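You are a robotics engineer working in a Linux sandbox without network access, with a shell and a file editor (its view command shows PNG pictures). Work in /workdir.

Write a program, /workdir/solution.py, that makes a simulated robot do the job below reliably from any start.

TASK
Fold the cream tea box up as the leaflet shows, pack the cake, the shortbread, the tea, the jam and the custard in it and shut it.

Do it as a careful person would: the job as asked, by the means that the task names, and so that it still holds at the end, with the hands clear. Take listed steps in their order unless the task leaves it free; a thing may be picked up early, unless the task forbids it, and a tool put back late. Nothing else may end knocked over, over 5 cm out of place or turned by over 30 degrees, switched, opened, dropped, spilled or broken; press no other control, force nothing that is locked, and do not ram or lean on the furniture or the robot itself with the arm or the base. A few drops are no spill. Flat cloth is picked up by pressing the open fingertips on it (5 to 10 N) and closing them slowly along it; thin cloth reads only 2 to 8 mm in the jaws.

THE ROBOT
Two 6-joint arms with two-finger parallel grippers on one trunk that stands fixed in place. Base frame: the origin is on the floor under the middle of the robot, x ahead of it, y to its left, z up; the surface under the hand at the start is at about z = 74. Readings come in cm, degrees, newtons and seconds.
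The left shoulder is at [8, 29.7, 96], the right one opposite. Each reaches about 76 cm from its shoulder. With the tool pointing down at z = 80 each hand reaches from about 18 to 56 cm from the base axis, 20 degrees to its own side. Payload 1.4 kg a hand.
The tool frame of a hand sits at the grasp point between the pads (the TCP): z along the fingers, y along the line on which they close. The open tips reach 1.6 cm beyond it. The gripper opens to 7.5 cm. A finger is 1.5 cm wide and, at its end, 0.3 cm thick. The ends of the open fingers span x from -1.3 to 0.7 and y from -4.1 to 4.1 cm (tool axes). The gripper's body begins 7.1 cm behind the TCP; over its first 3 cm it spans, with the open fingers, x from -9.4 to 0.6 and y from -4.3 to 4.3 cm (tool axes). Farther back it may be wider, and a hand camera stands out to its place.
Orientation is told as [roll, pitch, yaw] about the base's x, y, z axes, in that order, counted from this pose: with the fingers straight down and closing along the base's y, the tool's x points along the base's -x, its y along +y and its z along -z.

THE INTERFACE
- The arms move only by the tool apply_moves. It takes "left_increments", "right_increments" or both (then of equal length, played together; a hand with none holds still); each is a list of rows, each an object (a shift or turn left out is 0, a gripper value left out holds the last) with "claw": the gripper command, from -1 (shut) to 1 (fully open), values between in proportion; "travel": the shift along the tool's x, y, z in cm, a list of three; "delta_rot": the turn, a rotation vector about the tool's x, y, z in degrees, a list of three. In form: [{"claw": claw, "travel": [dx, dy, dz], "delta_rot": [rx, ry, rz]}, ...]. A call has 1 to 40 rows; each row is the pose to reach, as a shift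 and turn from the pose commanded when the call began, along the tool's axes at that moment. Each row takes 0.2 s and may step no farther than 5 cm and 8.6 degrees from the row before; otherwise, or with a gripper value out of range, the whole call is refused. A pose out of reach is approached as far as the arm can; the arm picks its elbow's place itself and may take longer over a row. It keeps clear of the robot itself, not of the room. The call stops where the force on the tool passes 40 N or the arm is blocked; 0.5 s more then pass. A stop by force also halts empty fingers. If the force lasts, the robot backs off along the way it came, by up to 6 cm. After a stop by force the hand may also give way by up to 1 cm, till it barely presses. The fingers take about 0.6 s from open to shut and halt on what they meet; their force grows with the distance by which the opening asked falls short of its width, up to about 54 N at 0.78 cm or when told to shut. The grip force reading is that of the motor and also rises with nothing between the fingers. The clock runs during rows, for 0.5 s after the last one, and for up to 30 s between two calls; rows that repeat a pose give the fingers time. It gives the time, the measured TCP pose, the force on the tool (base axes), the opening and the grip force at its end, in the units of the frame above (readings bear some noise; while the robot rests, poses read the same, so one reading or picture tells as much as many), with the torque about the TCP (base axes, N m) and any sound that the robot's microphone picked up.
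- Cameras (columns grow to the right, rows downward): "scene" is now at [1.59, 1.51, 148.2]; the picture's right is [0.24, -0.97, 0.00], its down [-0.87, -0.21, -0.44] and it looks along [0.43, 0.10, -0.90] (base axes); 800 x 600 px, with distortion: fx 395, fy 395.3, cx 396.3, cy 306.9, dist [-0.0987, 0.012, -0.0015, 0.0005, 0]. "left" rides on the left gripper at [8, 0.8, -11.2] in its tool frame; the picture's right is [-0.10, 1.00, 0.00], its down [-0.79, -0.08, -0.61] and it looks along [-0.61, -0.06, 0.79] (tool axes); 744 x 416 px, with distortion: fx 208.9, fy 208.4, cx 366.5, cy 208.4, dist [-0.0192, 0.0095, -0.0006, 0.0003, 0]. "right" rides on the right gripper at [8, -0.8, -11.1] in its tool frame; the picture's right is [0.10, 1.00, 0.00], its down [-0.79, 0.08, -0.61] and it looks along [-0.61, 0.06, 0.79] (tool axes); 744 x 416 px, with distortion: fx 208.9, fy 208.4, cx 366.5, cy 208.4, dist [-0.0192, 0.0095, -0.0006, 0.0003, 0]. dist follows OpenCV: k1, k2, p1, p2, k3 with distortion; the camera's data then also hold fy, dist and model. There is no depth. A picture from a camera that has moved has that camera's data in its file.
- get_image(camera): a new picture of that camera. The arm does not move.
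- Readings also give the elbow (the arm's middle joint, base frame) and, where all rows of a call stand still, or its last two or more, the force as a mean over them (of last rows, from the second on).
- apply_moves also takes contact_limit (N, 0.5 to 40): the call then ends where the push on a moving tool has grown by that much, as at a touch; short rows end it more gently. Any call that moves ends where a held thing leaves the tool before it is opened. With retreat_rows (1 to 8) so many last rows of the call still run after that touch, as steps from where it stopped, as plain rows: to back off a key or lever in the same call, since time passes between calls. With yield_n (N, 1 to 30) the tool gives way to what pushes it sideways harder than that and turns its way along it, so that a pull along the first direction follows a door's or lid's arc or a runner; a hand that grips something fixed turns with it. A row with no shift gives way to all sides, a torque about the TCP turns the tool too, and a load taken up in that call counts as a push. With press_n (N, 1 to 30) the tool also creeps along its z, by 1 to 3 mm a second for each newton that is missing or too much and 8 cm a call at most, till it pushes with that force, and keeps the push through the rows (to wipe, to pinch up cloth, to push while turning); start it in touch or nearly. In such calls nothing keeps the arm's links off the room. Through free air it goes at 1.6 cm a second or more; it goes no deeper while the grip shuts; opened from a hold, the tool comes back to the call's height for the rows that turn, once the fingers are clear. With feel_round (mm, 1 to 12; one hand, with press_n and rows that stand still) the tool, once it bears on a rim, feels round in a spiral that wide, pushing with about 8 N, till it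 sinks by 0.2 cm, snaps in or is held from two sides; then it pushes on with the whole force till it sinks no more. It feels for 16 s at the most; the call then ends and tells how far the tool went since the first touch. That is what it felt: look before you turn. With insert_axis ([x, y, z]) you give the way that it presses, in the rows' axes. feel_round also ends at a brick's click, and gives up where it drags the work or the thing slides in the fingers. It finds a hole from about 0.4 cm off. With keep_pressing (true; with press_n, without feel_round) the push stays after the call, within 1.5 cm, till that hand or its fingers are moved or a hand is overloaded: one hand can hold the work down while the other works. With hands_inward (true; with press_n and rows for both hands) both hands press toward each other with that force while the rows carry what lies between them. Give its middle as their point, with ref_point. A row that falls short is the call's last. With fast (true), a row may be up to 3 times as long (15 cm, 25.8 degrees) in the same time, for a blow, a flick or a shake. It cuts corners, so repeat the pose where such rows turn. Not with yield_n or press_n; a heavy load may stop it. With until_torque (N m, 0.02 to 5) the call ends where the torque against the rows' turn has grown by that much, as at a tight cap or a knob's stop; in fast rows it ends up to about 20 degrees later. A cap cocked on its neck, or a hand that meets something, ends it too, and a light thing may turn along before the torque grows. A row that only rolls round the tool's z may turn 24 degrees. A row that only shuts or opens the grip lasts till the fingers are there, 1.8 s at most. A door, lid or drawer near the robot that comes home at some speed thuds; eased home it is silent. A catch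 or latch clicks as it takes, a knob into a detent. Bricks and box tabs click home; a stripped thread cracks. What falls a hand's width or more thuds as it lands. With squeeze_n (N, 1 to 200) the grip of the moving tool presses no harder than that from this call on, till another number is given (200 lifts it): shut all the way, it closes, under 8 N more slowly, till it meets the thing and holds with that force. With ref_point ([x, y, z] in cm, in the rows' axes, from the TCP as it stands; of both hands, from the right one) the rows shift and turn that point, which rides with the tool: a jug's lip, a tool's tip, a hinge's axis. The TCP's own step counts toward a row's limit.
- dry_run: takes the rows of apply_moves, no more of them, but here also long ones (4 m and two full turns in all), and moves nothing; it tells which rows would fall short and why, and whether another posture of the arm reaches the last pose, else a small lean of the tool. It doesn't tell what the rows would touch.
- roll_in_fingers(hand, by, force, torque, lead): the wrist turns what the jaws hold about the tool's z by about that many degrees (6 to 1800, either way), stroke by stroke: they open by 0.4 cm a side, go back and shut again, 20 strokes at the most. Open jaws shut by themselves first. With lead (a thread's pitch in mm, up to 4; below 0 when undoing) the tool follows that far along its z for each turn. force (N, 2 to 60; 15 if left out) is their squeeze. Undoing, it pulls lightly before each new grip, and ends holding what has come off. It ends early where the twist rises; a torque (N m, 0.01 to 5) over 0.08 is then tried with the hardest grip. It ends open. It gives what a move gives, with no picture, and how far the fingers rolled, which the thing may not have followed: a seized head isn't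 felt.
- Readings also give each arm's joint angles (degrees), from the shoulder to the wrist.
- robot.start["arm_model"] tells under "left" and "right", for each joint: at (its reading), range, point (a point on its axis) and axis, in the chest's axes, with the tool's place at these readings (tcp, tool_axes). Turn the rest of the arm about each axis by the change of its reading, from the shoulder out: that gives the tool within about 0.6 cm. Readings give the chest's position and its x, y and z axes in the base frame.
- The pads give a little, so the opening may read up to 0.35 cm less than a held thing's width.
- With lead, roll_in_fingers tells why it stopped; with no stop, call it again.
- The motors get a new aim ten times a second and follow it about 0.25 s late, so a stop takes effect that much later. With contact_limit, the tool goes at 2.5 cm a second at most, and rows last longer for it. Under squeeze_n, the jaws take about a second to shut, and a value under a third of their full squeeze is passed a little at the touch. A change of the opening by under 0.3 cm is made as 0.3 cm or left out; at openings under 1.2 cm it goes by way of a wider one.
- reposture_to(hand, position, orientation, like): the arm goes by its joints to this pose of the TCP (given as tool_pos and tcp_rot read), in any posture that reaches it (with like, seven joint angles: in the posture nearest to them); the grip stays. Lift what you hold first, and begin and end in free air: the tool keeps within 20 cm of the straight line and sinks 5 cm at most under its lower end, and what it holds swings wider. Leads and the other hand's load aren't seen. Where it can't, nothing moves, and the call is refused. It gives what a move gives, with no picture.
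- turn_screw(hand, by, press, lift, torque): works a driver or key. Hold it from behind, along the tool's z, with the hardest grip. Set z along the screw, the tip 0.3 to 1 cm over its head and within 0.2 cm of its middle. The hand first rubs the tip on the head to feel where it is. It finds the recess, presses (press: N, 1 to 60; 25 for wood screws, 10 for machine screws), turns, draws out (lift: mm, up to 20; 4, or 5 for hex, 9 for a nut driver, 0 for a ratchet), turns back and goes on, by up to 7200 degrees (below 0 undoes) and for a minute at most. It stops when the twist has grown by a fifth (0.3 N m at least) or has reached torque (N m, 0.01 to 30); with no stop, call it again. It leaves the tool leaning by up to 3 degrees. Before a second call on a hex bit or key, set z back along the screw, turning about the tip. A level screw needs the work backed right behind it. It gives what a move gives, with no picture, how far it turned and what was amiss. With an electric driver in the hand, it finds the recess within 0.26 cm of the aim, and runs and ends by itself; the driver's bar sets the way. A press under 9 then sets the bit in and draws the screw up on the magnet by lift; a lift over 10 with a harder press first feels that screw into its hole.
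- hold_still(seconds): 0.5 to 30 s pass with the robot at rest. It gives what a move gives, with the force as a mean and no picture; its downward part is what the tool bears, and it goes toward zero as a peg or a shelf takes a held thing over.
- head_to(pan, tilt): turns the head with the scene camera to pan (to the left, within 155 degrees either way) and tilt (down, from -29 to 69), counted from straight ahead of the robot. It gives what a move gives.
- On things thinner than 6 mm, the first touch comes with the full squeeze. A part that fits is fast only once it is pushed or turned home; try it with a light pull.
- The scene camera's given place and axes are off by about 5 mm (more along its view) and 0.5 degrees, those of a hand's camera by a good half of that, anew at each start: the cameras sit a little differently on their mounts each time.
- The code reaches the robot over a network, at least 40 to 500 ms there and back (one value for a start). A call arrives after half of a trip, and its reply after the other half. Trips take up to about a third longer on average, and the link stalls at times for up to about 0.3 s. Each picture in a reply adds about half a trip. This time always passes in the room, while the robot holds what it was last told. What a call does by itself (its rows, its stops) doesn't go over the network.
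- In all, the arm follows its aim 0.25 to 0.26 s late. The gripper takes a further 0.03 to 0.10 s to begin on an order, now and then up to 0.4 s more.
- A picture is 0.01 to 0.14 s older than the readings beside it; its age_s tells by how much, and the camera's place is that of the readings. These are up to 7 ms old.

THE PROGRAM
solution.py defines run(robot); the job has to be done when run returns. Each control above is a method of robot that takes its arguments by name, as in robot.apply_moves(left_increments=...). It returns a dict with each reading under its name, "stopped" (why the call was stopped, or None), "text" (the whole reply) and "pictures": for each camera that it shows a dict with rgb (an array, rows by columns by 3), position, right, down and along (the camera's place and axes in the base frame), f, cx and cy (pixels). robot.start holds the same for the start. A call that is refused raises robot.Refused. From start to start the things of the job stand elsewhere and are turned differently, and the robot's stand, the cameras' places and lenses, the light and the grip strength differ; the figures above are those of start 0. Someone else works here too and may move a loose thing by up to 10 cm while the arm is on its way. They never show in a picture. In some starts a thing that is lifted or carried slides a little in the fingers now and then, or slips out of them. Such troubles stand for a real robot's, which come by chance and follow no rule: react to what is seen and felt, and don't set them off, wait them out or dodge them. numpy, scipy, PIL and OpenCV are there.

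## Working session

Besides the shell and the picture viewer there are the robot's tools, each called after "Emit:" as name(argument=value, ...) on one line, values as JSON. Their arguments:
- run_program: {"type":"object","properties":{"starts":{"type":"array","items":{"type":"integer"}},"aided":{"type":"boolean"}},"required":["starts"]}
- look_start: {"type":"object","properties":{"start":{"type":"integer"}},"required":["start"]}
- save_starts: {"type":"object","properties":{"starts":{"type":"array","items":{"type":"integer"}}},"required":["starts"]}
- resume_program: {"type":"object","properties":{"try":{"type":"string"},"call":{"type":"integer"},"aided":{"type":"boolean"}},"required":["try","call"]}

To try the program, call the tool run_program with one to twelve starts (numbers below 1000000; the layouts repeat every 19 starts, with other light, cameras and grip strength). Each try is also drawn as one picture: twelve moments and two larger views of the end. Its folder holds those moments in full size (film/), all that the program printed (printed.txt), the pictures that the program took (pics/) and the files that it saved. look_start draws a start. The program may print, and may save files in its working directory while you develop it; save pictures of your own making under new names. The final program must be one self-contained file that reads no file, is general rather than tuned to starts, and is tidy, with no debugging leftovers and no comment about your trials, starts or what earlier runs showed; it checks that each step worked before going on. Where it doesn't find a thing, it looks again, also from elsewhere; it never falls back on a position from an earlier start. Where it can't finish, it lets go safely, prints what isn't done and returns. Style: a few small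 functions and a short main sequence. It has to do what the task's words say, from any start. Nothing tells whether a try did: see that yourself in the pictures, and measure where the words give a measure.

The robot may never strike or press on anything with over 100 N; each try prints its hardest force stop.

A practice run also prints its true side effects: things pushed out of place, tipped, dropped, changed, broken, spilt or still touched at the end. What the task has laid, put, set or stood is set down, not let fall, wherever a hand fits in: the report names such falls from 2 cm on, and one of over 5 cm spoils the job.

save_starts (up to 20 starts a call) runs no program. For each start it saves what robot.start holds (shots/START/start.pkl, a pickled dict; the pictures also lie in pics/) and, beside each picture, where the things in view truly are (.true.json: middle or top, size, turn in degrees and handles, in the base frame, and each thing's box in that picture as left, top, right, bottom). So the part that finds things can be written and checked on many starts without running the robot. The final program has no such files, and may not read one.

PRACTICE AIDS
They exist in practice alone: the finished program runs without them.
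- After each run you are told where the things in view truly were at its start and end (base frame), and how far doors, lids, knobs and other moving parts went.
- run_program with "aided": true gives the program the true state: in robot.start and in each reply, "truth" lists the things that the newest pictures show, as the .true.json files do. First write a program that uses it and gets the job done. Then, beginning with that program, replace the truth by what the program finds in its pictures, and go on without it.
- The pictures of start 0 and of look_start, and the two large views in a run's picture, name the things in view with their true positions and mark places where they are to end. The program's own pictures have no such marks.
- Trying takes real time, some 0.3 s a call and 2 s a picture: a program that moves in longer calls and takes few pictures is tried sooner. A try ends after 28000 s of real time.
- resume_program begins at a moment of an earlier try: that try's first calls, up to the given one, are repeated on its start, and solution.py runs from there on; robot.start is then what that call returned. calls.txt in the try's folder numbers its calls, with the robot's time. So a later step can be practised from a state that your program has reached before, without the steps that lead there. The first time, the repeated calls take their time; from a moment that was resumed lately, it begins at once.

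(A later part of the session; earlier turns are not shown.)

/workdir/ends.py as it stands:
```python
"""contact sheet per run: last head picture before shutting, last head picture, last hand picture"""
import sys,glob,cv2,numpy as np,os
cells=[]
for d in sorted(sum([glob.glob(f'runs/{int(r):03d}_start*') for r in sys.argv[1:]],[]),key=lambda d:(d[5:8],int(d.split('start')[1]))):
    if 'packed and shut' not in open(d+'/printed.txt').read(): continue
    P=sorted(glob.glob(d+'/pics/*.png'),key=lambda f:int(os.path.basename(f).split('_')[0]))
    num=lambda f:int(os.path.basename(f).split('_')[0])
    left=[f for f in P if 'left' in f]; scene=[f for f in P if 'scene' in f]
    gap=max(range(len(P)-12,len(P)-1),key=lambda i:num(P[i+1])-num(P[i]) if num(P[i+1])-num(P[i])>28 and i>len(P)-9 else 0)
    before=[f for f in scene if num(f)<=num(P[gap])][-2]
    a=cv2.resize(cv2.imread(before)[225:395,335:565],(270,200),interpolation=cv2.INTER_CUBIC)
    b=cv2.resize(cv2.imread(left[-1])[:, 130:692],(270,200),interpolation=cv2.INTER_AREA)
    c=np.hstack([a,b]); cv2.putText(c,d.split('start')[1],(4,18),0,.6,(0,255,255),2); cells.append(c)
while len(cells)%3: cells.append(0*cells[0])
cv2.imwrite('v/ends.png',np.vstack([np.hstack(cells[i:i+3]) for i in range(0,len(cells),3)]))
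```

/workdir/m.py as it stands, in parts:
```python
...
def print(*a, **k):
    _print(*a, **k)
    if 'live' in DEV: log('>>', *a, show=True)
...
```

Emit:
run_program(starts=[11500,12018,12503,13018,13516,14012,14509,15005,15501,16016,16513,17011], aided=false)

```text
start 11500: the program ran to its end; ended at 1681 s after 890 calls; force stops 0; side effects: none; picture: runs/097_start11500/film.png
truly, at the start (base frame, cm): cream tea box middle [45.4, -21.0, 74.1], turned 132.0 degrees; cake middle [54.9, 7.4, 75.2], turned -48.0 degrees; cream tea box inside top [45.3, -21.1, 74.3], turned 132.0 degrees; shortbread middle [32.3, 4.3, 75.0], turned 96.0 degrees; tea middle [39.9, 19.5, 74.9], turned 128.0 degrees; jam middle [49.0, 19.8, 75.0], turned -77.0 degrees; custard middle [70.2, 7.3, 75.2], turned 175.0 degrees; cream tea box right back ear middle [29.2, -19.1, 74.1], turned to 0.0 degrees (shut 90.0, open 0.0); cream tea box right side middle [37.2, -11.9, 74.1], turned to 0.0 degrees (shut 90.0, open 0.0); cream tea box right lid wing middle [21.9, -27.1, 74.1], turned to 0.0 degrees (shut 90.0, open 0.0); cream tea box back wall middle [37.4, -28.3, 74.1], turned to -0.0 degrees (shut 90.0, open 0.0); cream tea box right front ear middle [45.1, -4.7, 74.1], turned to -0.0 degrees (shut 90.0, open 0.0); cream tea box lid middle [29.7, -35.2, 74.1], turned to -0.0 degrees (shut 90.0, open 0.0); cream tea box front wall middle [53.4, -13.8, 74.1], turned to -0.0 degrees (shut 90.0, open 0.0); cream tea box wall top middle [55.7, -11.8, 74.1], turned to -0.0 degrees (shut 90.0, open 0.0); cream tea box inner wall middle [57.8, -9.8, 74.1], turned to -0.0 degrees (shut 90.0, open 0.0)
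truly, at the end (base frame, cm): cream tea box inside top [35.1, 2.8, 74.3], turned 179.0 degrees; cream tea box wall top middle [35.2, 10.8, 79.4], turned to 91.1 degrees (shut 90.0, open 0.0); cream tea box front wall middle [35.2, 11.2, 76.8], turned to 89.5 degrees (shut 90.0, open 0.0); cream tea box inner wall middle [35.2, 10.4, 76.8], turned to 88.1 degrees (shut 90.0, open 0.0); cream tea box lid flap middle [35.2, 10.0, 76.6], turned to 85.2 degrees (shut 90.0, open 0.0)
truly, parts that move: cream tea box right back ear turns from 90 (shut) to 0 (open) degrees: 0 at the start, -30.3 to 166.5 on the way, 89.6 at the end; cream tea box right side turns from 90 (shut) to 0 (open) degrees: 0 at the start, 0 to 148.6 on the way, 89.7 at the end; cream tea box right lid wing turns from 90 (shut) to 0 (open) degrees: 0 at the start, 0 to 160.9 on the way, 95.9 at the end; cream tea box back wall turns from 90 (shut) to 0 (open) degrees: -0 at the start, -2 to 90.7 on the way, 87.8 at the end; cream tea box right front ear turns from 90 (shut) to 0 (open) degrees: -0 at the start, -29.9 to 149.1 on the way, 89.6 at the end; cream tea box lid turns from 90 (shut) to 0 (open) degrees: -0 at the start, -0.7 to 94.6 on the way, 94.6 at the end; cream tea box front wall turns from 90 (shut) to 0 (open) degrees: -0 at the start, -0.1 to 90.5 on the way, 89.5 at the end; cream tea box wall top turns from 90 (shut) to 0 (open) degrees: -0 at the start, -0 to 98.3 on the way, 91.1 at the end
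The box is folded, packed and shut.

start 12018: the program ran to its end; ended at 1655 s after 915 calls; force stops 0; side effects: none; picture: runs/097_start12018/film.png
truly, at the start (base frame, cm): cream tea box middle [44.5, -21.6, 74.1], turned -173.0 degrees; cake middle [53.9, 15.2, 75.2], turned -110.0 degrees; cream tea box inside top [44.5, -21.8, 74.3], turned -173.0 degrees; shortbread middle [62.6, 8.1, 75.0], turned 43.0 degrees; tea middle [48.0, 6.6, 74.9], turned 102.0 degrees; jam middle [37.3, 3.1, 75.0], turned 55.0 degrees; custard middle [38.2, 12.0, 75.2], turned 160.0 degrees; cream tea box right front ear middle [31.1, -12.4, 74.1], turned to -0.0 degrees (shut 90.0, open 0.0); cream tea box right side middle [32.3, -23.0, 74.1], turned to 0.0 degrees (shut 90.0, open 0.0); cream tea box front wall middle [43.3, -10.9, 74.1], turned to -0.0 degrees (shut 90.0, open 0.0); cream tea box right back ear middle [33.6, -33.7, 74.1], turned to 0.0 degrees (shut 90.0, open 0.0); cream tea box wall top middle [42.9, -7.9, 74.1], turned to -0.0 degrees (shut 90.0, open 0.0); cream tea box inner wall middle [42.6, -5.0, 74.1], turned to -0.0 degrees (shut 90.0, open 0.0); cream tea box back wall middle [45.8, -32.4, 74.1], turned to -0.0 degrees (shut 90.0, open 0.0); cream tea box right lid wing middle [35.9, -44.2, 74.1], turned to 0.0 degrees (shut 90.0, open 0.0); cream tea box left front ear middle [55.5, -9.5, 74.1], turned to -0.0 degrees (shut 90.0, open 0.0)
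truly, at the end (base frame, cm): cream tea box inside top [36.8, -0.2, 74.3], turned 177.0 degrees; cream tea box wall top middle [37.3, 7.9, 79.5], turned to 89.5 degrees (shut 90.0, open 0.0); cream tea box front wall middle [37.3, 8.2, 76.8], turned to 89.5 degrees (shut 90.0, open 0.0); cream tea box inner wall middle [37.2, 7.5, 76.8], turned to 89.7 degrees (shut 90.0, open 0.0)
truly, parts that move: cream tea box right front ear turns from 90 (shut) to 0 (open) degrees: -0 at the start, -35 to 150.5 on the way, 89.6 at the end; cream tea box right side turns from 90 (shut) to 0 (open) degrees: 0 at the start, 0 to 149.8 on the way, 89.9 at the end; cream tea box front wall turns from 90 (shut) to 0 (open) degrees: -0 at the start, -0.1 to 90.5 on the way, 89.5 at the end; cream tea box right back ear turns from 90 (shut) to 0 (open) degrees: 0 at the start, -35.4 to 163.7 on the way, 89.5 at the end; cream tea box wall top turns from 90 (shut) to 0 (open) degrees: -0 at the start, -0 to 98.1 on the way, 89.5 at the end; cream tea box inner wall turns from 90 (shut) to 0 (open) degrees: -0 at the start, -1.2 to 109.3 on the way, 89.7 at the end; cream tea box back wall turns from 90 (shut) to 0 (open) degrees: -0 at the start, -1.4 to 90.7 on the way, 87.8 at the end; cream tea box right lid wing turns from 90 (shut) to 0 (open) degrees: 0 at the start, 0 to 157.8 on the way, 93.9 at the end
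The box is folded, packed and shut.

start 12503: the program ran to its end; ended at 1681 s after 870 calls; force stops 0; side effects: none; picture: runs/097_start12503/film.png
truly, at the start (base frame, cm): cream tea box middle [33.1, -22.9, 74.1], turned 177.0 degrees; cake middle [52.2, -2.5, 75.2], turned -24.0 degrees; cream tea box inside top [33.1, -23.1, 74.3], turned 177.0 degrees; shortbread middle [36.6, 24.0, 75.0], turned -44.0 degrees; tea middle [21.9, 7.5, 74.9], turned -141.0 degrees; jam middle [31.8, 7.8, 75.0], turned -10.0 degrees; custard middle [41.8, 1.2, 75.2], turned -22.0 degrees; cream tea box inner wall middle [33.9, -6.2, 74.1], turned to -0.0 degrees (shut 90.0, open 0.0); cream tea box front wall middle [33.6, -12.1, 74.1], turned to -0.0 degrees (shut 90.0, open 0.0); cream tea box wall top middle [33.8, -9.1, 74.1], turned to -0.0 degrees (shut 90.0, open 0.0); cream tea box right side middle [20.8, -22.3, 74.1], turned to 0.0 degrees (shut 90.0, open 0.0); cream tea box right front ear middle [21.3, -11.6, 74.1], turned to -0.0 degrees (shut 90.0, open 0.0); cream tea box back wall middle [32.5, -33.7, 74.1], turned to -0.0 degrees (shut 90.0, open 0.0); cream tea box right back ear middle [20.3, -33.1, 74.1], turned to 0.0 degrees (shut 90.0, open 0.0); cream tea box left side middle [45.4, -23.5, 74.1], turned to 0.0 degrees (shut 90.0, open 0.0); cream tea box left front ear middle [45.9, -12.8, 74.1], turned to -0.0 degrees (shut 90.0, open 0.0)
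truly, at the end (base frame, cm): cream tea box inside top [35.5, 2.0, 74.3], turned -180.0 degrees; cream tea box wall top middle [35.5, 10.0, 79.4], turned to 90.6 degrees (shut 90.0, open 0.0); cream tea box front wall middle [35.5, 10.4, 76.8], turned to 89.5 degrees (shut 90.0, open 0.0); leaflet middle [63.4, -38.6, 87.3], turned -88.0 degrees; cream tea box inner wall middle [35.5, 9.7, 76.8], turned to 88.6 degrees (shut 90.0, open 0.0)
truly, parts that move: cream tea box inner wall turns from 90 (shut) to 0 (open) degrees: -0 at the start, -0 to 105.4 on the way, 88.6 at the end; cream tea box front wall turns from 90 (shut) to 0 (open) degrees: -0 at the start, -0.1 to 90.5 on the way, 89.5 at the end; cream tea box wall top turns from 90 (shut) to 0 (open) degrees: -0 at the start, -0 to 98.3 on the way, 90.6 at the end; cream tea box right side turns from 90 (shut) to 0 (open) degrees: 0 at the start, 0 to 149.3 on the way, 89.7 at the end; cream tea box right front ear turns from 90 (shut) to 0 (open) degrees: -0 at the start, -32.8 to 153.3 on the way, 89.6 at the end; cream tea box back wall turns from 90 (shut) to 0 (open) degrees: -0 at the start, -1.8 to 90.7 on the way, 87.8 at the end; cream tea box right back ear turns from 90 (shut) to 0 (open) degrees: 0 at the start, -33.2 to 163.6 on the way, 89.7 at the end; cream tea box left side turns from 90 (shut) to 0 (open) degrees: 0 at the start, 0 to 161.1 on the way, 91.3 at the end
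The box is folded, packed and shut.

start 13018: the program ran to its end; ended at 1386 s after 815 calls; force stops 0; side effects: none; picture: runs/097_start13018/film.png
truly, at the start (base frame, cm): cream tea box middle [38.4, -22.6, 74.1], turned -161.0 degrees; cake middle [43.0, 5.7, 75.2], turned -70.0 degrees; cream tea box inside top [38.4, -22.8, 74.3], turned -161.0 degrees; shortbread middle [47.1, 22.6, 75.0], turned 122.0 degrees; tea middle [32.4, 3.3, 74.9], turned 110.0 degrees; jam middle [26.5, 11.3, 75.0], turned -34.0 degrees; custard middle [58.4, -11.4, 75.2], turned -180.0 degrees; cream tea box front wall middle [34.8, -12.4, 74.1], turned to -0.0 degrees (shut 90.0, open 0.0); cream tea box wall top middle [33.8, -9.6, 74.1], turned to -0.0 degrees (shut 90.0, open 0.0); cream tea box inner wall middle [32.8, -6.8, 74.1], turned to -0.0 degrees (shut 90.0, open 0.0); cream tea box right front ear middle [23.2, -16.6, 74.1], turned to -0.0 degrees (shut 90.0, open 0.0); cream tea box right side middle [26.8, -26.7, 74.1], turned to 0.0 degrees (shut 90.0, open 0.0); cream tea box left front ear middle [46.4, -8.4, 74.1], turned to -0.0 degrees (shut 90.0, open 0.0); cream tea box left side middle [50.0, -18.5, 74.1], turned to 0.0 degrees (shut 90.0, open 0.0); cream tea box back wall middle [42.0, -32.8, 74.1], turned to -0.0 degrees (shut 90.0, open 0.0); cream tea box right back ear middle [30.4, -36.9, 74.1], turned to 0.0 degrees (shut 90.0, open 0.0)
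truly, at the end (base frame, cm): cream tea box inside top [36.4, 0.4, 74.3], turned 177.0 degrees; cream tea box wall top middle [36.7, 8.5, 79.5], turned to 89.7 degrees (shut 90.0, open 0.0); cream tea box front wall middle [36.7, 8.8, 76.8], turned to 89.5 degrees (shut 90.0, open 0.0); cream tea box inner wall middle [36.7, 8.1, 76.8], turned to 89.6 degrees (shut 90.0, open 0.0)
truly, parts that move: cream tea box front wall turns from 90 (shut) to 0 (open) degrees: -0 at the start, -0.1 to 90.6 on the way, 89.5 at the end; cream tea box wall top turns from 90 (shut) to 0 (open) degrees: -0 at the start, -0 to 98.3 on the way, 89.7 at the end; cream tea box inner wall turns from 90 (shut) to 0 (open) degrees: -0 at the start, -0.2 to 108.9 on the way, 89.6 at the end; cream tea box right front ear turns from 90 (shut) to 0 (open) degrees: -0 at the start, -44.2 to 152.9 on the way, 89.6 at the end; cream tea box right side turns from 90 (shut) to 0 (open) degrees: 0 at the start, 0 to 152.3 on the way, 91.1 at the end; cream tea box left front ear turns from 90 (shut) to 0 (open) degrees: -0 at the start, -30.7 to 162.3 on the way, 89.6 at the end; cream tea box left side turns from 90 (shut) to 0 (open) degrees: 0 at the start, 0 to 148.8 on the way, 89.7 at the end; cream tea box back wall turns from 90 (shut) to 0 (open) degrees: -0 at the start, -1.7 to 90.7 on the way, 87.8 at the end
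The box is folded, packed and shut.

start 13516: the program ran to its end; ended at 1679 s after 846 calls; force stops 0; side effects: none; picture: runs/097_start13516/film.png
truly, at the start (base frame, cm): cream tea box middle [48.2, -12.0, 74.1], turned 176.0 degrees; cake middle [52.2, 27.4, 75.2], turned 39.0 degrees; cream tea box inside top [48.2, -12.2, 74.3], turned 176.0 degrees; shortbread middle [61.7, 10.5, 75.0], turned 109.0 degrees; tea middle [34.5, 14.9, 74.9], turned 125.0 degrees; jam middle [43.3, 13.2, 75.0], turned 170.0 degrees; custard middle [32.3, 23.3, 75.2], turned 76.0 degrees; cream tea box right side middle [35.9, -11.1, 74.1], turned to 0.0 degrees (shut 90.0, open 0.0); cream tea box right front ear middle [36.7, -0.4, 74.1], turned to -0.0 degrees (shut 90.0, open 0.0); cream tea box right back ear middle [35.1, -21.8, 74.1], turned to 0.0 degrees (shut 90.0, open 0.0); cream tea box front wall middle [49.0, -1.2, 74.1], turned to -0.0 degrees (shut 90.0, open 0.0); cream tea box wall top middle [49.2, 1.8, 74.1], turned to -0.0 degrees (shut 90.0, open 0.0); cream tea box back wall middle [47.4, -22.8, 74.1], turned to -0.0 degrees (shut 90.0, open 0.0); cream tea box inner wall middle [49.4, 4.7, 74.1], turned to -0.0 degrees (shut 90.0, open 0.0); cream tea box right lid wing middle [35.4, -32.6, 74.1], turned to 0.0 degrees (shut 90.0, open 0.0); cream tea box lid middle [46.6, -33.1, 74.1], turned to 0.0 degrees (shut 90.0, open 0.0)
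truly, at the end (base frame, cm): cream tea box inside top [36.8, 0.6, 74.3], turned -180.0 degrees; cream tea box wall top middle [36.8, 8.7, 79.5], turned to 90.1 degrees (shut 90.0, open 0.0)
truly, parts that move: cream tea box right side turns from 90 (shut) to 0 (open) degrees: 0 at the start, 0 to 148.8 on the way, 89.7 at the end; cream tea box right front ear turns from 90 (shut) to 0 (open) degrees: -0 at the start, -30.7 to 153 on the way, 89.6 at the end; cream tea box right back ear turns from 90 (shut) to 0 (open) degrees: 0 at the start, -31.1 to 163.7 on the way, 89.7 at the end; cream tea box front wall turns from 90 (shut) to 0 (open) degrees: -0 at the start, -0.1 to 90.5 on the way, 89.5 at the end; cream tea box wall top turns from 90 (shut) to 0 (open) degrees: -0 at the start, -0 to 98 on the way, 90.1 at the end; cream tea box back wall turns from 90 (shut) to 0 (open) degrees: -0 at the start, -1.7 to 90.7 on the way, 87.8 at the end; cream tea box inner wall turns from 90 (shut) to 0 (open) degrees: -0 at the start, -0 to 107.2 on the way, 89.2 at the end; cream tea box right lid wing turns from 90 (shut) to 0 (open) degrees: 0 at the start, 0 to 159 on the way, 94.5 at the end
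Stopped while trying to set the jam aside: the jam is not where it was seen
The box is folded, packed and shut.

start 14012: the program ran to its end; ended at 1509 s after 797 calls; force stops 0; side effects: none; picture: runs/097_start14012/film.png
truly, at the start (base frame, cm): cream tea box middle [39.3, -10.7, 74.1], turned 177.0 degrees; cake middle [24.3, 31.7, 75.2], turned 40.0 degrees; cream tea box inside top [39.3, -10.8, 74.3], turned 177.0 degrees; shortbread middle [30.7, 14.3, 75.0], turned -126.0 degrees; tea middle [47.9, 35.7, 74.9], turned -82.0 degrees; jam middle [53.3, 17.2, 75.0], turned -121.0 degrees; custard middle [43.6, 19.3, 75.2], turned 138.0 degrees; cream tea box right front ear middle [27.6, 0.7, 74.1], turned to -0.0 degrees (shut 90.0, open 0.0); cream tea box right side middle [27.0, -10.0, 74.1], turned to 0.0 degrees (shut 90.0, open 0.0); cream tea box front wall middle [39.9, 0.1, 74.1], turned to -0.0 degrees (shut 90.0, open 0.0); cream tea box wall top middle [40.1, 3.1, 74.1], turned to -0.0 degrees (shut 90.0, open 0.0); cream tea box inner wall middle [40.2, 6.1, 74.1], turned to -0.0 degrees (shut 90.0, open 0.0); cream tea box right back ear middle [26.4, -20.7, 74.1], turned to 0.0 degrees (shut 90.0, open 0.0); cream tea box back wall middle [38.7, -21.5, 74.1], turned to -0.0 degrees (shut 90.0, open 0.0); cream tea box left front ear middle [52.2, -0.6, 74.1], turned to -0.0 degrees (shut 90.0, open 0.0); cream tea box left side middle [51.6, -11.4, 74.1], turned to 0.0 degrees (shut 90.0, open 0.0)
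truly, at the end (base frame, cm): cream tea box inside top [35.9, -0.3, 74.3], turned 176.0 degrees; cream tea box wall top middle [36.5, 7.7, 79.5], turned to 89.4 degrees (shut 90.0, open 0.0); cream tea box front wall middle [36.5, 8.1, 76.8], turned to 89.5 degrees (shut 90.0, open 0.0); cream tea box inner wall middle [36.5, 7.3, 76.8], turned to 89.8 degrees (shut 90.0, open 0.0)
truly, parts that move: cream tea box right front ear turns from 90 (shut) to 0 (open) degrees: -0 at the start, -35.2 to 151.8 on the way, 89.6 at the end; cream tea box right side turns from 90 (shut) to 0 (open) degrees: 0 at the start, 0 to 149.9 on the way, 90 at the end; cream tea box front wall turns from 90 (shut) to 0 (open) degrees: -0 at the start, -0.1 to 90.5 on the way, 89.5 at the end; cream tea box wall top turns from 90 (shut) to 0 (open) degrees: -0 at the start, -0 to 98.1 on the way, 89.4 at the end; cream tea box inner wall turns from 90 (shut) to 0 (open) degrees: -0 at the start, -0 to 110.1 on the way, 89.8 at the end; cream tea box right back ear turns from 90 (shut) to 0 (open) degrees: 0 at the start, -35.6 to 163.8 on the way, 89.7 at the end; cream tea box back wall turns from 90 (shut) to 0 (open) degrees: -0 at the start, -1.7 to 90.7 on the way, 87.8 at the end; cream tea box left front ear turns from 90 (shut) to 0 (open) degrees: -0 at the start, -74.6 to 159.8 on the way, 89.6 at the end
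The box is folded, packed and shut.

start 14509: the program ran to its end; ended at 1520 s after 805 calls; force stops 0; side effects: none; picture: runs/097_start14509/film.png
truly, at the start (base frame, cm): cream tea box middle [35.8, -11.5, 74.1], turned -174.0 degrees; cake middle [28.0, 19.8, 75.2], turned 87.0 degrees; cream tea box inside top [35.8, -11.6, 74.3], turned -174.0 degrees; shortbread middle [48.1, 17.0, 75.0], turned 75.0 degrees; tea middle [39.1, 18.6, 74.9], turned -14.0 degrees; jam middle [27.2, 11.1, 75.0], turned -2.0 degrees; custard middle [57.2, 1.7, 75.2], turned -178.0 degrees; cream tea box right side middle [23.5, -12.7, 74.1], turned to 0.0 degrees (shut 90.0, open 0.0); cream tea box right front ear middle [22.4, -2.0, 74.1], turned to -0.0 degrees (shut 90.0, open 0.0); cream tea box front wall middle [34.6, -0.7, 74.1], turned to -0.0 degrees (shut 90.0, open 0.0); cream tea box wall top middle [34.3, 2.3, 74.1], turned to -0.0 degrees (shut 90.0, open 0.0); cream tea box inner wall middle [34.0, 5.2, 74.1], turned to -0.0 degrees (shut 90.0, open 0.0); cream tea box right back ear middle [24.6, -23.4, 74.1], turned to 0.0 degrees (shut 90.0, open 0.0); cream tea box back wall middle [36.9, -22.2, 74.1], turned to -0.0 degrees (shut 90.0, open 0.0); cream tea box left side middle [48.0, -10.2, 74.1], turned to 0.0 degrees (shut 90.0, open 0.0); cream tea box left front ear middle [46.9, 0.5, 74.1], turned to -0.0 degrees (shut 90.0, open 0.0)
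truly, at the end (base frame, cm): cream tea box inside top [35.6, 1.3, 74.3], turned 176.0 degrees; cream tea box wall top middle [36.1, 9.3, 79.5], turned to 89.0 degrees (shut 90.0, open 0.0); cream tea box front wall middle [36.1, 9.7, 76.8], turned to 89.5 degrees (shut 90.0, open 0.0); cream tea box inner wall middle [36.0, 9.0, 76.9], turned to 90.2 degrees (shut 90.0, open 0.0); cream tea box lid flap middle [36.0, 8.5, 76.6], turned to 85.1 degrees (shut 90.0, open 0.0)
truly, parts that move: cream tea box right side turns from 90 (shut) to 0 (open) degrees: 0 at the start, 0 to 148.8 on the way, 89.9 at the end; cream tea box right front ear turns from 90 (shut) to 0 (open) degrees: -0 at the start, -30.5 to 151.1 on the way, 89.6 at the end; cream tea box front wall turns from 90 (shut) to 0 (open) degrees: -0 at the start, -0.1 to 90.5 on the way, 89.5 at the end; cream tea box wall top turns from 90 (shut) to 0 (open) degrees: -0 at the start, -0 to 98 on the way, 89 at the end; cream tea box inner wall turns from 90 (shut) to 0 (open) degrees: -0 at the start, -0 to 109.8 on the way, 90.2 at the end; cream tea box right back ear turns from 90 (shut) to 0 (open) degrees: 0 at the start, -31 to 164.4 on the way, 89.5 at the end; cream tea box back wall turns from 90 (shut) to 0 (open) degrees: -0 at the start, -1.6 to 90.7 on the way, 87.8 at the end; cream tea box left side turns from 90 (shut) to 0 (open) degrees: 0 at the start, 0 to 147.5 on the way, 89.8 at the end
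The box is folded, packed and shut.

start 15005: the program ran to its end; ended at 1346 s after 783 calls; force stops 0; side effects: none; picture: runs/097_start15005/film.png
truly, at the start (base frame, cm): cream tea box middle [31.5, -12.4, 74.1], turned 175.0 degrees; cake middle [48.8, 9.8, 75.2], turned -103.0 degrees; cream tea box inside top [31.5, -12.6, 74.3], turned 175.0 degrees; shortbread middle [46.7, 30.6, 75.0], turned -154.0 degrees; tea middle [25.9, 15.7, 74.9], turned 72.0 degrees; jam middle [35.7, 18.8, 75.0], turned 156.0 degrees; custard middle [32.5, 31.4, 75.2], turned 44.0 degrees; cream tea box front wall middle [32.5, -1.6, 74.1], turned to -0.0 degrees (shut 90.0, open 0.0); cream tea box wall top middle [32.7, 1.3, 74.1], turned to -0.0 degrees (shut 90.0, open 0.0); cream tea box right front ear middle [20.2, -0.7, 74.1], turned to -0.0 degrees (shut 90.0, open 0.0); cream tea box inner wall middle [33.0, 4.3, 74.1], turned to -0.0 degrees (shut 90.0, open 0.0); cream tea box right side middle [19.3, -11.4, 74.1], turned to 0.0 degrees (shut 90.0, open 0.0); cream tea box left front ear middle [44.7, -2.8, 74.1], turned to -0.0 degrees (shut 90.0, open 0.0); cream tea box left side middle [43.8, -13.5, 74.1], turned to 0.0 degrees (shut 90.0, open 0.0); cream tea box back wall middle [30.6, -23.2, 74.1], turned to -0.0 degrees (shut 90.0, open 0.0); cream tea box right back ear middle [18.4, -22.1, 74.1], turned to 0.0 degrees (shut 90.0, open 0.0)
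truly, at the end (base frame, cm): cream tea box inside top [36.8, 1.0, 74.3], turned 179.0 degrees; cream tea box wall top middle [36.9, 9.0, 79.5], turned to 89.4 degrees (shut 90.0, open 0.0); cream tea box front wall middle [36.9, 9.3, 76.8], turned to 89.5 degrees (shut 90.0, open 0.0); cream tea box inner wall middle [36.9, 8.6, 76.8], turned to 89.8 degrees (shut 90.0, open 0.0)
truly, parts that move: cream tea box front wall turns from 90 (shut) to 0 (open) degrees: -0 at the start, -0.1 to 90.5 on the way, 89.5 at the end; cream tea box wall top turns from 90 (shut) to 0 (open) degrees: -0 at the start, -0 to 98.3 on the way, 89.4 at the end; cream tea box right front ear turns from 90 (shut) to 0 (open) degrees: -0 at the start, -31.5 to 153 on the way, 89.6 at the end; cream tea box inner wall turns from 90 (shut) to 0 (open) degrees: -0 at the start, -1.4 to 108.3 on the way, 89.8 at the end; cream tea box right side turns from 90 (shut) to 0 (open) degrees: 0 at the start, 0 to 149 on the way, 89.7 at the end; cream tea box left front ear turns from 90 (shut) to 0 (open) degrees: -0 at the start, -22.6 to 161.7 on the way, 89.6 at the end; cream tea box left side turns from 90 (shut) to 0 (open) degrees: 0 at the start, 0 to 145.9 on the way, 89.7 at the end; cream tea box back wall turns from 90 (shut) to 0 (open) degrees: -0 at the start, -1.8 to 90.7 on the way, 87.8 at the end
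The box is folded, packed and shut.

start 15501: the program ran to its end; ended at 1428 s after 842 calls; force stops 0; side effects: none; picture: runs/097_start15501/film.png
truly, at the start (base frame, cm): cream tea box middle [28.1, -14.9, 74.1], turned 174.0 degrees; cake middle [54.6, 18.5, 75.2], turned 78.0 degrees; cream tea box inside top [28.1, -15.1, 74.3], turned 174.0 degrees; shortbread middle [38.5, 10.9, 75.0], turned -24.0 degrees; tea middle [22.0, 13.4, 74.9], turned -13.0 degrees; jam middle [34.5, 18.1, 75.0], turned -138.0 degrees; custard middle [32.5, 29.8, 75.2], turned 160.0 degrees; cream tea box front wall middle [29.3, -4.2, 74.1], turned to -0.0 degrees (shut 90.0, open 0.0); cream tea box wall top middle [29.6, -1.2, 74.1], turned to -0.0 degrees (shut 90.0, open 0.0); cream tea box inner wall middle [29.9, 1.7, 74.1], turned to -0.0 degrees (shut 90.0, open 0.0); cream tea box right front ear middle [17.1, -2.9, 74.1], turned to -0.0 degrees (shut 90.0, open 0.0); cream tea box right side middle [15.9, -13.6, 74.1], turned to -0.0 degrees (shut 90.0, open 0.0); cream tea box left front ear middle [41.5, -5.6, 74.1], turned to -0.0 degrees (shut 90.0, open 0.0); cream tea box left side middle [40.4, -16.3, 74.1], turned to 0.0 degrees (shut 90.0, open 0.0); cream tea box back wall middle [26.9, -25.7, 74.1], turned to -0.0 degrees (shut 90.0, open 0.0); cream tea box right back ear middle [14.7, -24.3, 74.1], turned to 0.0 degrees (shut 90.0, open 0.0)
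truly, at the end (base frame, cm): cream tea box inside top [36.5, 2.4, 74.3], turned 175.0 degrees; cream tea box wall top middle [37.2, 10.4, 79.5], turned to 89.5 degrees (shut 90.0, open 0.0); cream tea box front wall middle [37.2, 10.7, 76.8], turned to 89.5 degrees (shut 90.0, open 0.0); cream tea box inner wall middle [37.1, 10.0, 76.8], turned to 89.8 degrees (shut 90.0, open 0.0); cream tea box lid flap middle [37.1, 9.6, 76.6], turned to 85.1 degrees (shut 90.0, open 0.0)
truly, parts that move: cream tea box front wall turns from 90 (shut) to 0 (open) degrees: -0 at the start, -0.1 to 90.5 on the way, 89.5 at the end; cream tea box wall top turns from 90 (shut) to 0 (open) degrees: -0 at the start, -0 to 98.3 on the way, 89.5 at the end; cream tea box inner wall turns from 90 (shut) to 0 (open) degrees: -0 at the start, -0.1 to 109.9 on the way, 89.8 at the end; cream tea box right front ear turns from 90 (shut) to 0 (open) degrees: -0 at the start, -30.8 to 153.3 on the way, 89.6 at the end; cream tea box right side turns from 90 (shut) to 0 (open) degrees: -0 at the start, -0 to 148.8 on the way, 89.9 at the end; cream tea box left front ear turns from 90 (shut) to 0 (open) degrees: -0 at the start, -40.6 to 161.7 on the way, 89.6 at the end; cream tea box left side turns from 90 (shut) to 0 (open) degrees: 0 at the start, 0 to 151.3 on the way, 90.4 at the end; cream tea box back wall turns from 90 (shut) to 0 (open) degrees: -0 at the start, -1.5 to 90.7 on the way, 87.8 at the end
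Stopped while trying to pack the shortbread: the shortbread is not where it was seen
The box is folded, packed and shut.

start 16016: the program ran to its end; ended at 1519 s after 894 calls; force stops 0; side effects: none; picture: runs/097_start16016/film.png
truly, at the start (base frame, cm): cream tea box middle [45.8, -19.4, 74.1], turned -174.0 degrees; cake middle [56.4, 14.0, 75.2], turned 160.0 degrees; cream tea box inside top [45.8, -19.5, 74.3], turned -174.0 degrees; shortbread middle [34.6, 22.5, 75.0], turned 28.0 degrees; tea middle [47.9, 10.2, 74.9], turned -163.0 degrees; jam middle [47.2, 28.4, 75.0], turned 112.0 degrees; custard middle [35.6, 12.3, 75.2], turned -70.0 degrees; cream tea box right front ear middle [32.5, -9.9, 74.1], turned to -0.0 degrees (shut 90.0, open 0.0); cream tea box right side middle [33.6, -20.6, 74.1], turned to 0.0 degrees (shut 90.0, open 0.0); cream tea box wall top middle [44.4, -5.6, 74.1], turned to -0.0 degrees (shut 90.0, open 0.0); cream tea box inner wall middle [44.1, -2.7, 74.1], turned to -0.0 degrees (shut 90.0, open 0.0); cream tea box front wall middle [44.7, -8.6, 74.1], turned to -0.0 degrees (shut 90.0, open 0.0); cream tea box right back ear middle [34.7, -31.3, 74.1], turned to 0.0 degrees (shut 90.0, open 0.0); cream tea box left front ear middle [56.9, -7.4, 74.1], turned to -0.0 degrees (shut 90.0, open 0.0); cream tea box back wall middle [46.9, -30.1, 74.1], turned to -0.0 degrees (shut 90.0, open 0.0); cream tea box left side middle [58.1, -18.1, 74.1], turned to 0.0 degrees (shut 90.0, open 0.0)
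truly, at the end (base frame, cm): cream tea box inside top [35.9, 1.5, 74.3], turned 179.0 degrees; cream tea box wall top middle [36.0, 9.6, 79.5], turned to 89.2 degrees (shut 90.0, open 0.0); cream tea box front wall middle [36.0, 9.9, 76.8], turned to 89.5 degrees (shut 90.0, open 0.0); cream tea box inner wall middle [36.0, 9.2, 76.9], turned to 90.0 degrees (shut 90.0, open 0.0)
truly, parts that move: cream tea box right front ear turns from 90 (shut) to 0 (open) degrees: -0 at the start, -27.8 to 154.9 on the way, 89.6 at the end; cream tea box right side turns from 90 (shut) to 0 (open) degrees: 0 at the start, 0 to 148 on the way, 89.7 at the end; cream tea box wall top turns from 90 (shut) to 0 (open) degrees: -0 at the start, -0 to 98.2 on the way, 89.2 at the end; cream tea box inner wall turns from 90 (shut) to 0 (open) degrees: -0 at the start, -0 to 109.9 on the way, 90 at the end; cream tea box front wall turns from 90 (shut) to 0 (open) degrees: -0 at the start, -0.1 to 90.5 on the way, 89.5 at the end; cream tea box right back ear turns from 90 (shut) to 0 (open) degrees: 0 at the start, -27.8 to 163.5 on the way, 89.5 at the end; cream tea box left front ear turns from 90 (shut) to 0 (open) degrees: -0 at the start, -27.8 to 161.5 on the way, 89.6 at the end; cream tea box back wall turns from 90 (shut) to 0 (open) degrees: -0 at the start, -1.4 to 90.7 on the way, 87.8 at the end
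Stopped while trying to set the custard aside: the custard is not where it was seen
The box is folded, packed and shut.

start 16513: the program ran to its end; ended at 1482 s after 816 calls; force stops 0; side effects: none; picture: runs/097_start16513/film.png
truly, at the start (base frame, cm): cream tea box middle [42.8, -23.3, 74.1], turned 172.0 degrees; cake middle [35.3, 20.6, 75.2], turned 132.0 degrees; cream tea box inside top [42.8, -23.5, 74.3], turned 172.0 degrees; shortbread middle [26.8, 9.7, 75.0], turned 113.0 degrees; tea middle [55.1, 5.8, 74.9], turned 168.0 degrees; jam middle [44.3, 3.0, 75.0], turned -103.0 degrees; custard middle [27.2, -0.9, 75.2], turned -121.0 degrees; cream tea box right front ear middle [32.1, -11.0, 74.1], turned to -0.0 degrees (shut 90.0, open 0.0); cream tea box right side middle [30.6, -21.7, 74.1], turned to 0.0 degrees (shut 90.0, open 0.0); cream tea box front wall middle [44.3, -12.5, 74.1], turned to -0.0 degrees (shut 90.0, open 0.0); cream tea box wall top middle [44.6, -9.6, 74.1], turned to -0.0 degrees (shut 90.0, open 0.0); cream tea box inner wall middle [45.0, -6.7, 74.1], turned to -0.0 degrees (shut 90.0, open 0.0); cream tea box right back ear middle [29.2, -32.3, 74.1], turned to 0.0 degrees (shut 90.0, open 0.0); cream tea box back wall middle [41.4, -34.0, 74.1], turned to -0.0 degrees (shut 90.0, open 0.0); cream tea box left front ear middle [56.4, -14.2, 74.1], turned to -0.0 degrees (shut 90.0, open 0.0); cream tea box left side middle [55.0, -24.9, 74.1], turned to 0.0 degrees (shut 90.0, open 0.0)
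truly, at the end (base frame, cm): cream tea box inside top [35.8, 1.0, 74.3], turned 177.0 degrees; cream tea box wall top middle [36.3, 9.0, 79.5], turned to 89.3 degrees (shut 90.0, open 0.0); cream tea box front wall middle [36.3, 9.3, 76.8], turned to 89.5 degrees (shut 90.0, open 0.0); cream tea box inner wall middle [36.3, 8.6, 76.9], turned to 90.0 degrees (shut 90.0, open 0.0); cream tea box lid flap middle [36.2, 8.1, 76.6], turned to 85.2 degrees (shut 90.0, open 0.0)
truly, parts that move: cream tea box right front ear turns from 90 (shut) to 0 (open) degrees: -0 at the start, -31.9 to 152.4 on the way, 89.6 at the end; cream tea box right side turns from 90 (shut) to 0 (open) degrees: 0 at the start, 0 to 149.1 on the way, 89.7 at the end; cream tea box front wall turns from 90 (shut) to 0 (open) degrees: -0 at the start, -0.1 to 90.5 on the way, 89.5 at the end; cream tea box wall top turns from 90 (shut) to 0 (open) degrees: -0 at the start, -0 to 98.2 on the way, 89.3 at the end; cream tea box inner wall turns from 90 (shut) to 0 (open) degrees: -0 at the start, -0 to 107.1 on the way, 90 at the end; cream tea box right back ear turns from 90 (shut) to 0 (open) degrees: 0 at the start, -32.4 to 163.3 on the way, 89.7 at the end; cream tea box back wall turns from 90 (shut) to 0 (open) degrees: -0 at the start, -1.7 to 90.7 on the way, 87.8 at the end; cream tea box left front ear turns from 90 (shut) to 0 (open) degrees: -0 at the start, -74 to 159.3 on the way, 89.6 at the end
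Stopped while trying to set the jam aside: the jam is not where it was seen
The box is folded, packed and shut.

start 17011: the program ran to its end; ended at 1458 s after 824 calls; force stops 0; side effects: none; picture: runs/097_start17011/film.png
truly, at the start (base frame, cm): cream tea box middle [41.8, -16.9, 74.1], turned 175.0 degrees; cake middle [59.2, 16.5, 75.2], turned -120.0 degrees; cream tea box inside top [41.7, -17.1, 74.3], turned 175.0 degrees; shortbread middle [54.1, 6.3, 75.0], turned 3.0 degrees; tea middle [46.9, 18.9, 74.9], turned -174.0 degrees; jam middle [38.0, 13.2, 75.0], turned 6.0 degrees; custard middle [50.8, 12.2, 75.2], turned -87.0 degrees; cream tea box right side middle [29.5, -15.8, 74.1], turned to 0.0 degrees (shut 90.0, open 0.0); cream tea box right front ear middle [30.5, -5.1, 74.1], turned to -0.0 degrees (shut 90.0, open 0.0); cream tea box right back ear middle [28.5, -26.5, 74.1], turned to 0.0 degrees (shut 90.0, open 0.0); cream tea box front wall middle [42.8, -6.1, 74.1], turned to -0.0 degrees (shut 90.0, open 0.0); cream tea box wall top middle [43.0, -3.2, 74.1], turned to -0.0 degrees (shut 90.0, open 0.0); cream tea box back wall middle [40.8, -27.7, 74.1], turned to -0.0 degrees (shut 90.0, open 0.0); cream tea box inner wall middle [43.3, -0.2, 74.1], turned to -0.0 degrees (shut 90.0, open 0.0); cream tea box right lid wing middle [28.6, -37.3, 74.1], turned to 0.0 degrees (shut 90.0, open 0.0); cream tea box left side middle [54.0, -18.0, 74.1], turned to 0.0 degrees (shut 90.0, open 0.0)
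truly, at the end (base frame, cm): cream tea box inside top [36.0, 0.7, 74.3], turned 177.0 degrees; cream tea box wall top middle [36.4, 8.7, 79.5], turned to 89.3 degrees (shut 90.0, open 0.0); cream tea box front wall middle [36.4, 9.0, 76.8], turned to 89.5 degrees (shut 90.0, open 0.0); cream tea box inner wall middle [36.4, 8.3, 76.9], turned to 89.9 degrees (shut 90.0, open 0.0)
truly, parts that move: cream tea box right side turns from 90 (shut) to 0 (open) degrees: 0 at the start, 0 to 149.3 on the way, 89.8 at the end; cream tea box right front ear turns from 90 (shut) to 0 (open) degrees: -0 at the start, -32.9 to 153.5 on the way, 89.6 at the end; cream tea box right back ear turns from 90 (shut) to 0 (open) degrees: 0 at the start, -33.3 to 164.6 on the way, 89.5 at the end; cream tea box front wall turns from 90 (shut) to 0 (open) degrees: -0 at the start, -0.1 to 90.5 on the way, 89.5 at the end; cream tea box wall top turns from 90 (shut) to 0 (open) degrees: -0 at the start, -0 to 98 on the way, 89.3 at the end; cream tea box back wall turns from 90 (shut) to 0 (open) degrees: -0 at the start, -2 to 90.7 on the way, 87.8 at the end; cream tea box inner wall turns from 90 (shut) to 0 (open) degrees: -0 at the start, -0.5 to 108.9 on the way, 89.9 at the end; cream tea box right lid wing turns from 90 (shut) to 0 (open) degrees: 0 at the start, 0 to 159.7 on the way, 95 at the end
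The box is folded, packed and shut.
```

```bash
cd /workdir && cmp solution.py final_v2.py && echo same && OMP_NUM_THREADS=1 python3 ends.py 97 && ls -la v/ends.png && ls runs/097_start11500 runs/097_start11500/film && for d in runs/097_*; do echo $d; cat $d/printed.txt; done
```

```text
same
-rw-r--r-- 1 agent agent 1858611 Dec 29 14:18 v/ends.png
runs/097_start11500:
calls.txt
film
film.png
pics
printed.txt
solution.py

runs/097_start11500/film:
00_0s.png
01_137s.png
02_407s.png
03_640s.png
04_963s.png
05_1096s.png
06_1339s.png
07_1461s.png
08_1545s.png
09_1590s.png
10_1657s.png
11_1681s.png
runs/097_start11500
The box is folded, packed and shut.
runs/097_start12018
The box is folded, packed and shut.
runs/097_start12503
The box is folded, packed and shut.
runs/097_start13018
The box is folded, packed and shut.
runs/097_start13516
Stopped while trying to set the jam aside: the jam is not where it was seen
The box is folded, packed and shut.
runs/097_start14012
The box is folded, packed and shut.
runs/097_start14509
The box is folded, packed and shut.
runs/097_start15005
The box is folded, packed and shut.
runs/097_start15501
Stopped while trying to pack the shortbread: the shortbread is not where it was seen
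The box is folded, packed and shut.
runs/097_start16016
Stopped while trying to set the custard aside: the custard is not where it was seen
The box is folded, packed and shut.
runs/097_start16513
Stopped while trying to set the jam aside: the jam is not where it was seen
The box is folded, packed and shut.
runs/097_start17011
The box is folded, packed and shut.
```

View /workdir/v/ends.png

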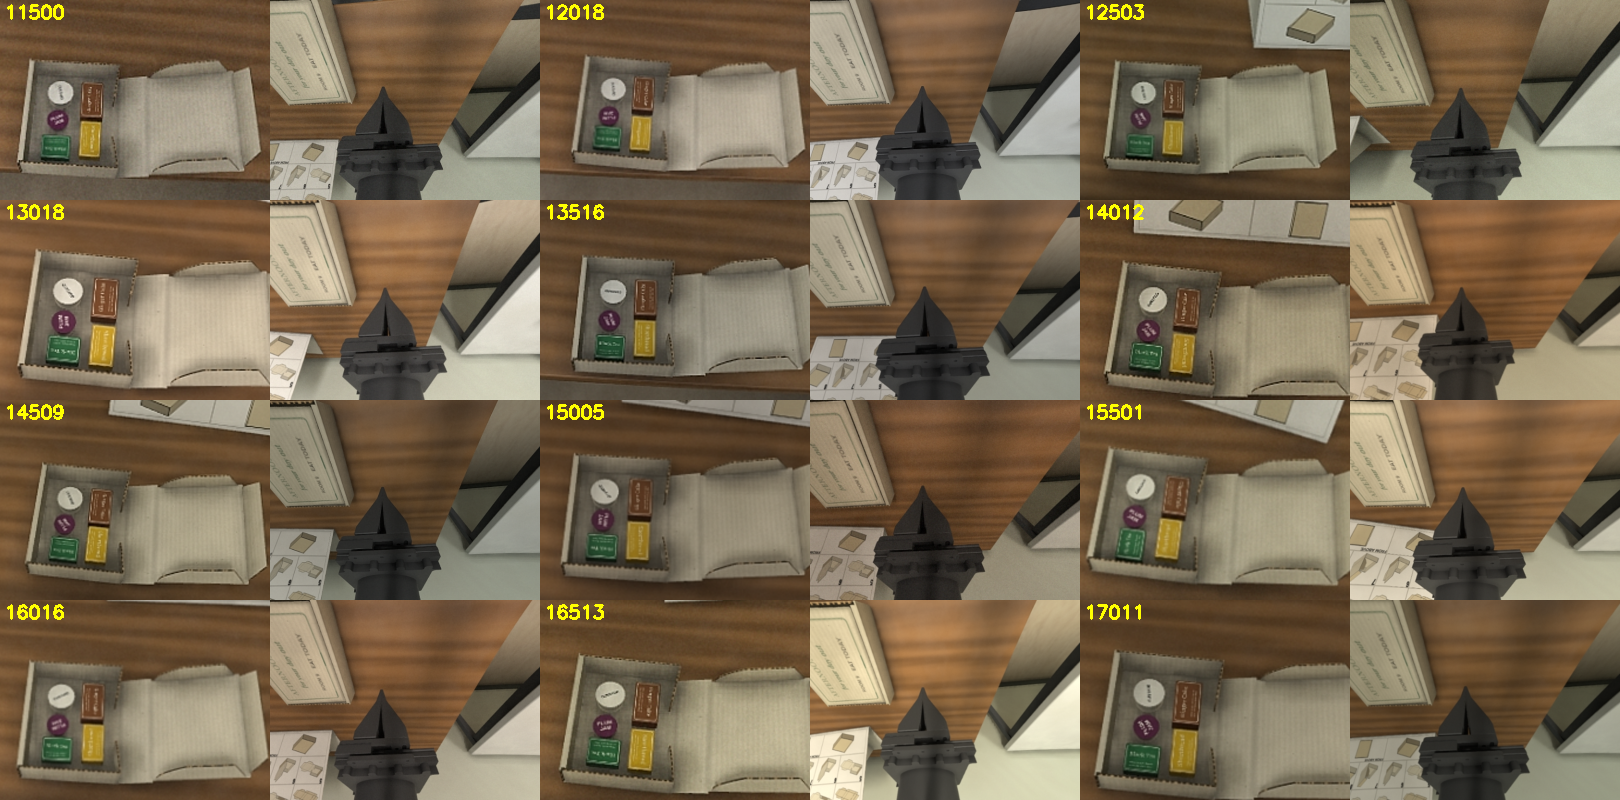

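View /workdir/runs/097_start13516/film.png

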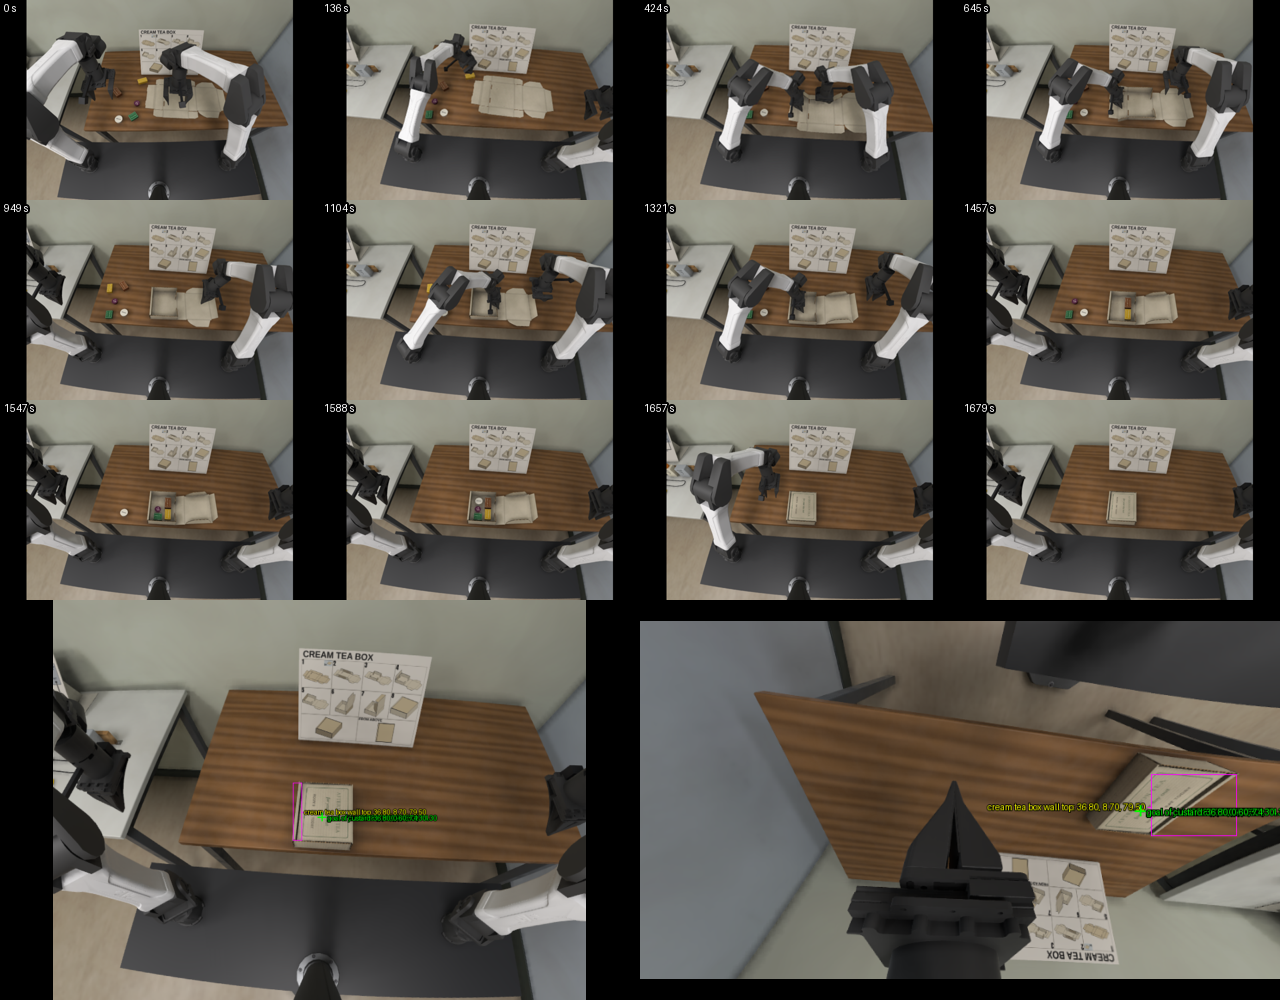

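```bash
cd /workdir && python3 - <<'E'
import cv2,glob
for d in sorted(glob.glob('runs/097_*'))[:2]:
    print(cv2.imread(d+'/film.png').shape, cv2.imread(sorted(glob.glob(d+'/film/*'))[-1]).shape)
E
head -5 runs/097_start13516/calls.txt; grep -il "left the tool\|thud\|blocked" runs/097_*/calls.txt
```

```text
(1000, 1280, 3) (400, 640, 3)
(1000, 1280, 3) (400, 640, 3)
1 1.1 s apply_moves
2 2.2 s reposture_to
3 4.5 s apply_moves
4 5.7 s apply_moves
5 6.7 s reposture_to
```

```bash
cd /workdir && cat > t51.py <<'E'
import cv2,glob,os,numpy as np
cells=[]
for d in sorted(glob.glob('runs/097_*')):
    P=sorted(glob.glob(d+'/pics/*scene*.png'),key=lambda f:int(os.path.basename(f).split('_')[0]))
    a=cv2.resize(cv2.imread(P[-1])[255:405,330:480],(260,260),interpolation=cv2.INTER_CUBIC)
    f=cv2.imread(d+'/film.png')[700:880,1060:1260]
    b=cv2.resize(f,(270,260),interpolation=cv2.INTER_CUBIC)
    c=np.hstack([a,b]); cv2.putText(c,d.split('start')[1],(4,18),0,.6,(0,255,255),2); cells.append(c)
cv2.imwrite('v/shut97.png',np.vstack([np.hstack(cells[i:i+3]) for i in range(0,12,3)]))
E
python3 t51.py; for d in runs/097_*; do echo $d $(awk '{print $4}' $d/calls.txt | sort | uniq -c | tr '\n' ' '); done; awk 'NF>4' runs/097_*/calls.txt | head; ls runs/097_start13516/pics | grep png | head -30 | tr '\n' ' '
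```

```text
runs/097_start11500 759 apply_moves 117 get_image 1 head_to 9 hold_still 4 reposture_to
runs/097_start12018 778 apply_moves 125 get_image 1 head_to 9 hold_still 2 reposture_to
runs/097_start12503 739 apply_moves 119 get_image 1 head_to 9 hold_still 2 reposture_to
runs/097_start13018 688 apply_moves 113 get_image 1 head_to 9 hold_still 4 reposture_to
runs/097_start13516 711 apply_moves 121 get_image 1 head_to 9 hold_still 4 reposture_to
runs/097_start14012 672 apply_moves 111 get_image 1 head_to 9 hold_still 4 reposture_to
runs/097_start14509 678 apply_moves 115 get_image 1 head_to 9 hold_still 2 reposture_to
runs/097_start15005 658 apply_moves 111 get_image 1 head_to 9 hold_still 4 reposture_to
runs/097_start15501 711 apply_moves 116 get_image 1 head_to 10 hold_still 4 reposture_to
runs/097_start16016 756 apply_moves 125 get_image 1 head_to 10 hold_still 2 reposture_to
runs/097_start16513 687 apply_moves 115 get_image 1 head_to 9 hold_still 4 reposture_to
runs/097_start17011 695 apply_moves 115 get_image 1 head_to 9 hold_still 4 reposture_to
000_left.png 000_right.png 000_scene.png 010_scene.png 013_right.png 015_right.png 018_right.png 020_right.png 024_left.png 027_left.png 029_left.png 032_scene.png 037_left.png 056_scene.png 060_left.png 065_scene.png 070_left.png 089_scene.png 094_left.png 115_scene.png 135_scene.png 136_right.png 138_right.png 140_right.png 142_right.png 145_right.png 173_left.png 175_left.png 177_left.png 185_scene.png 
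```

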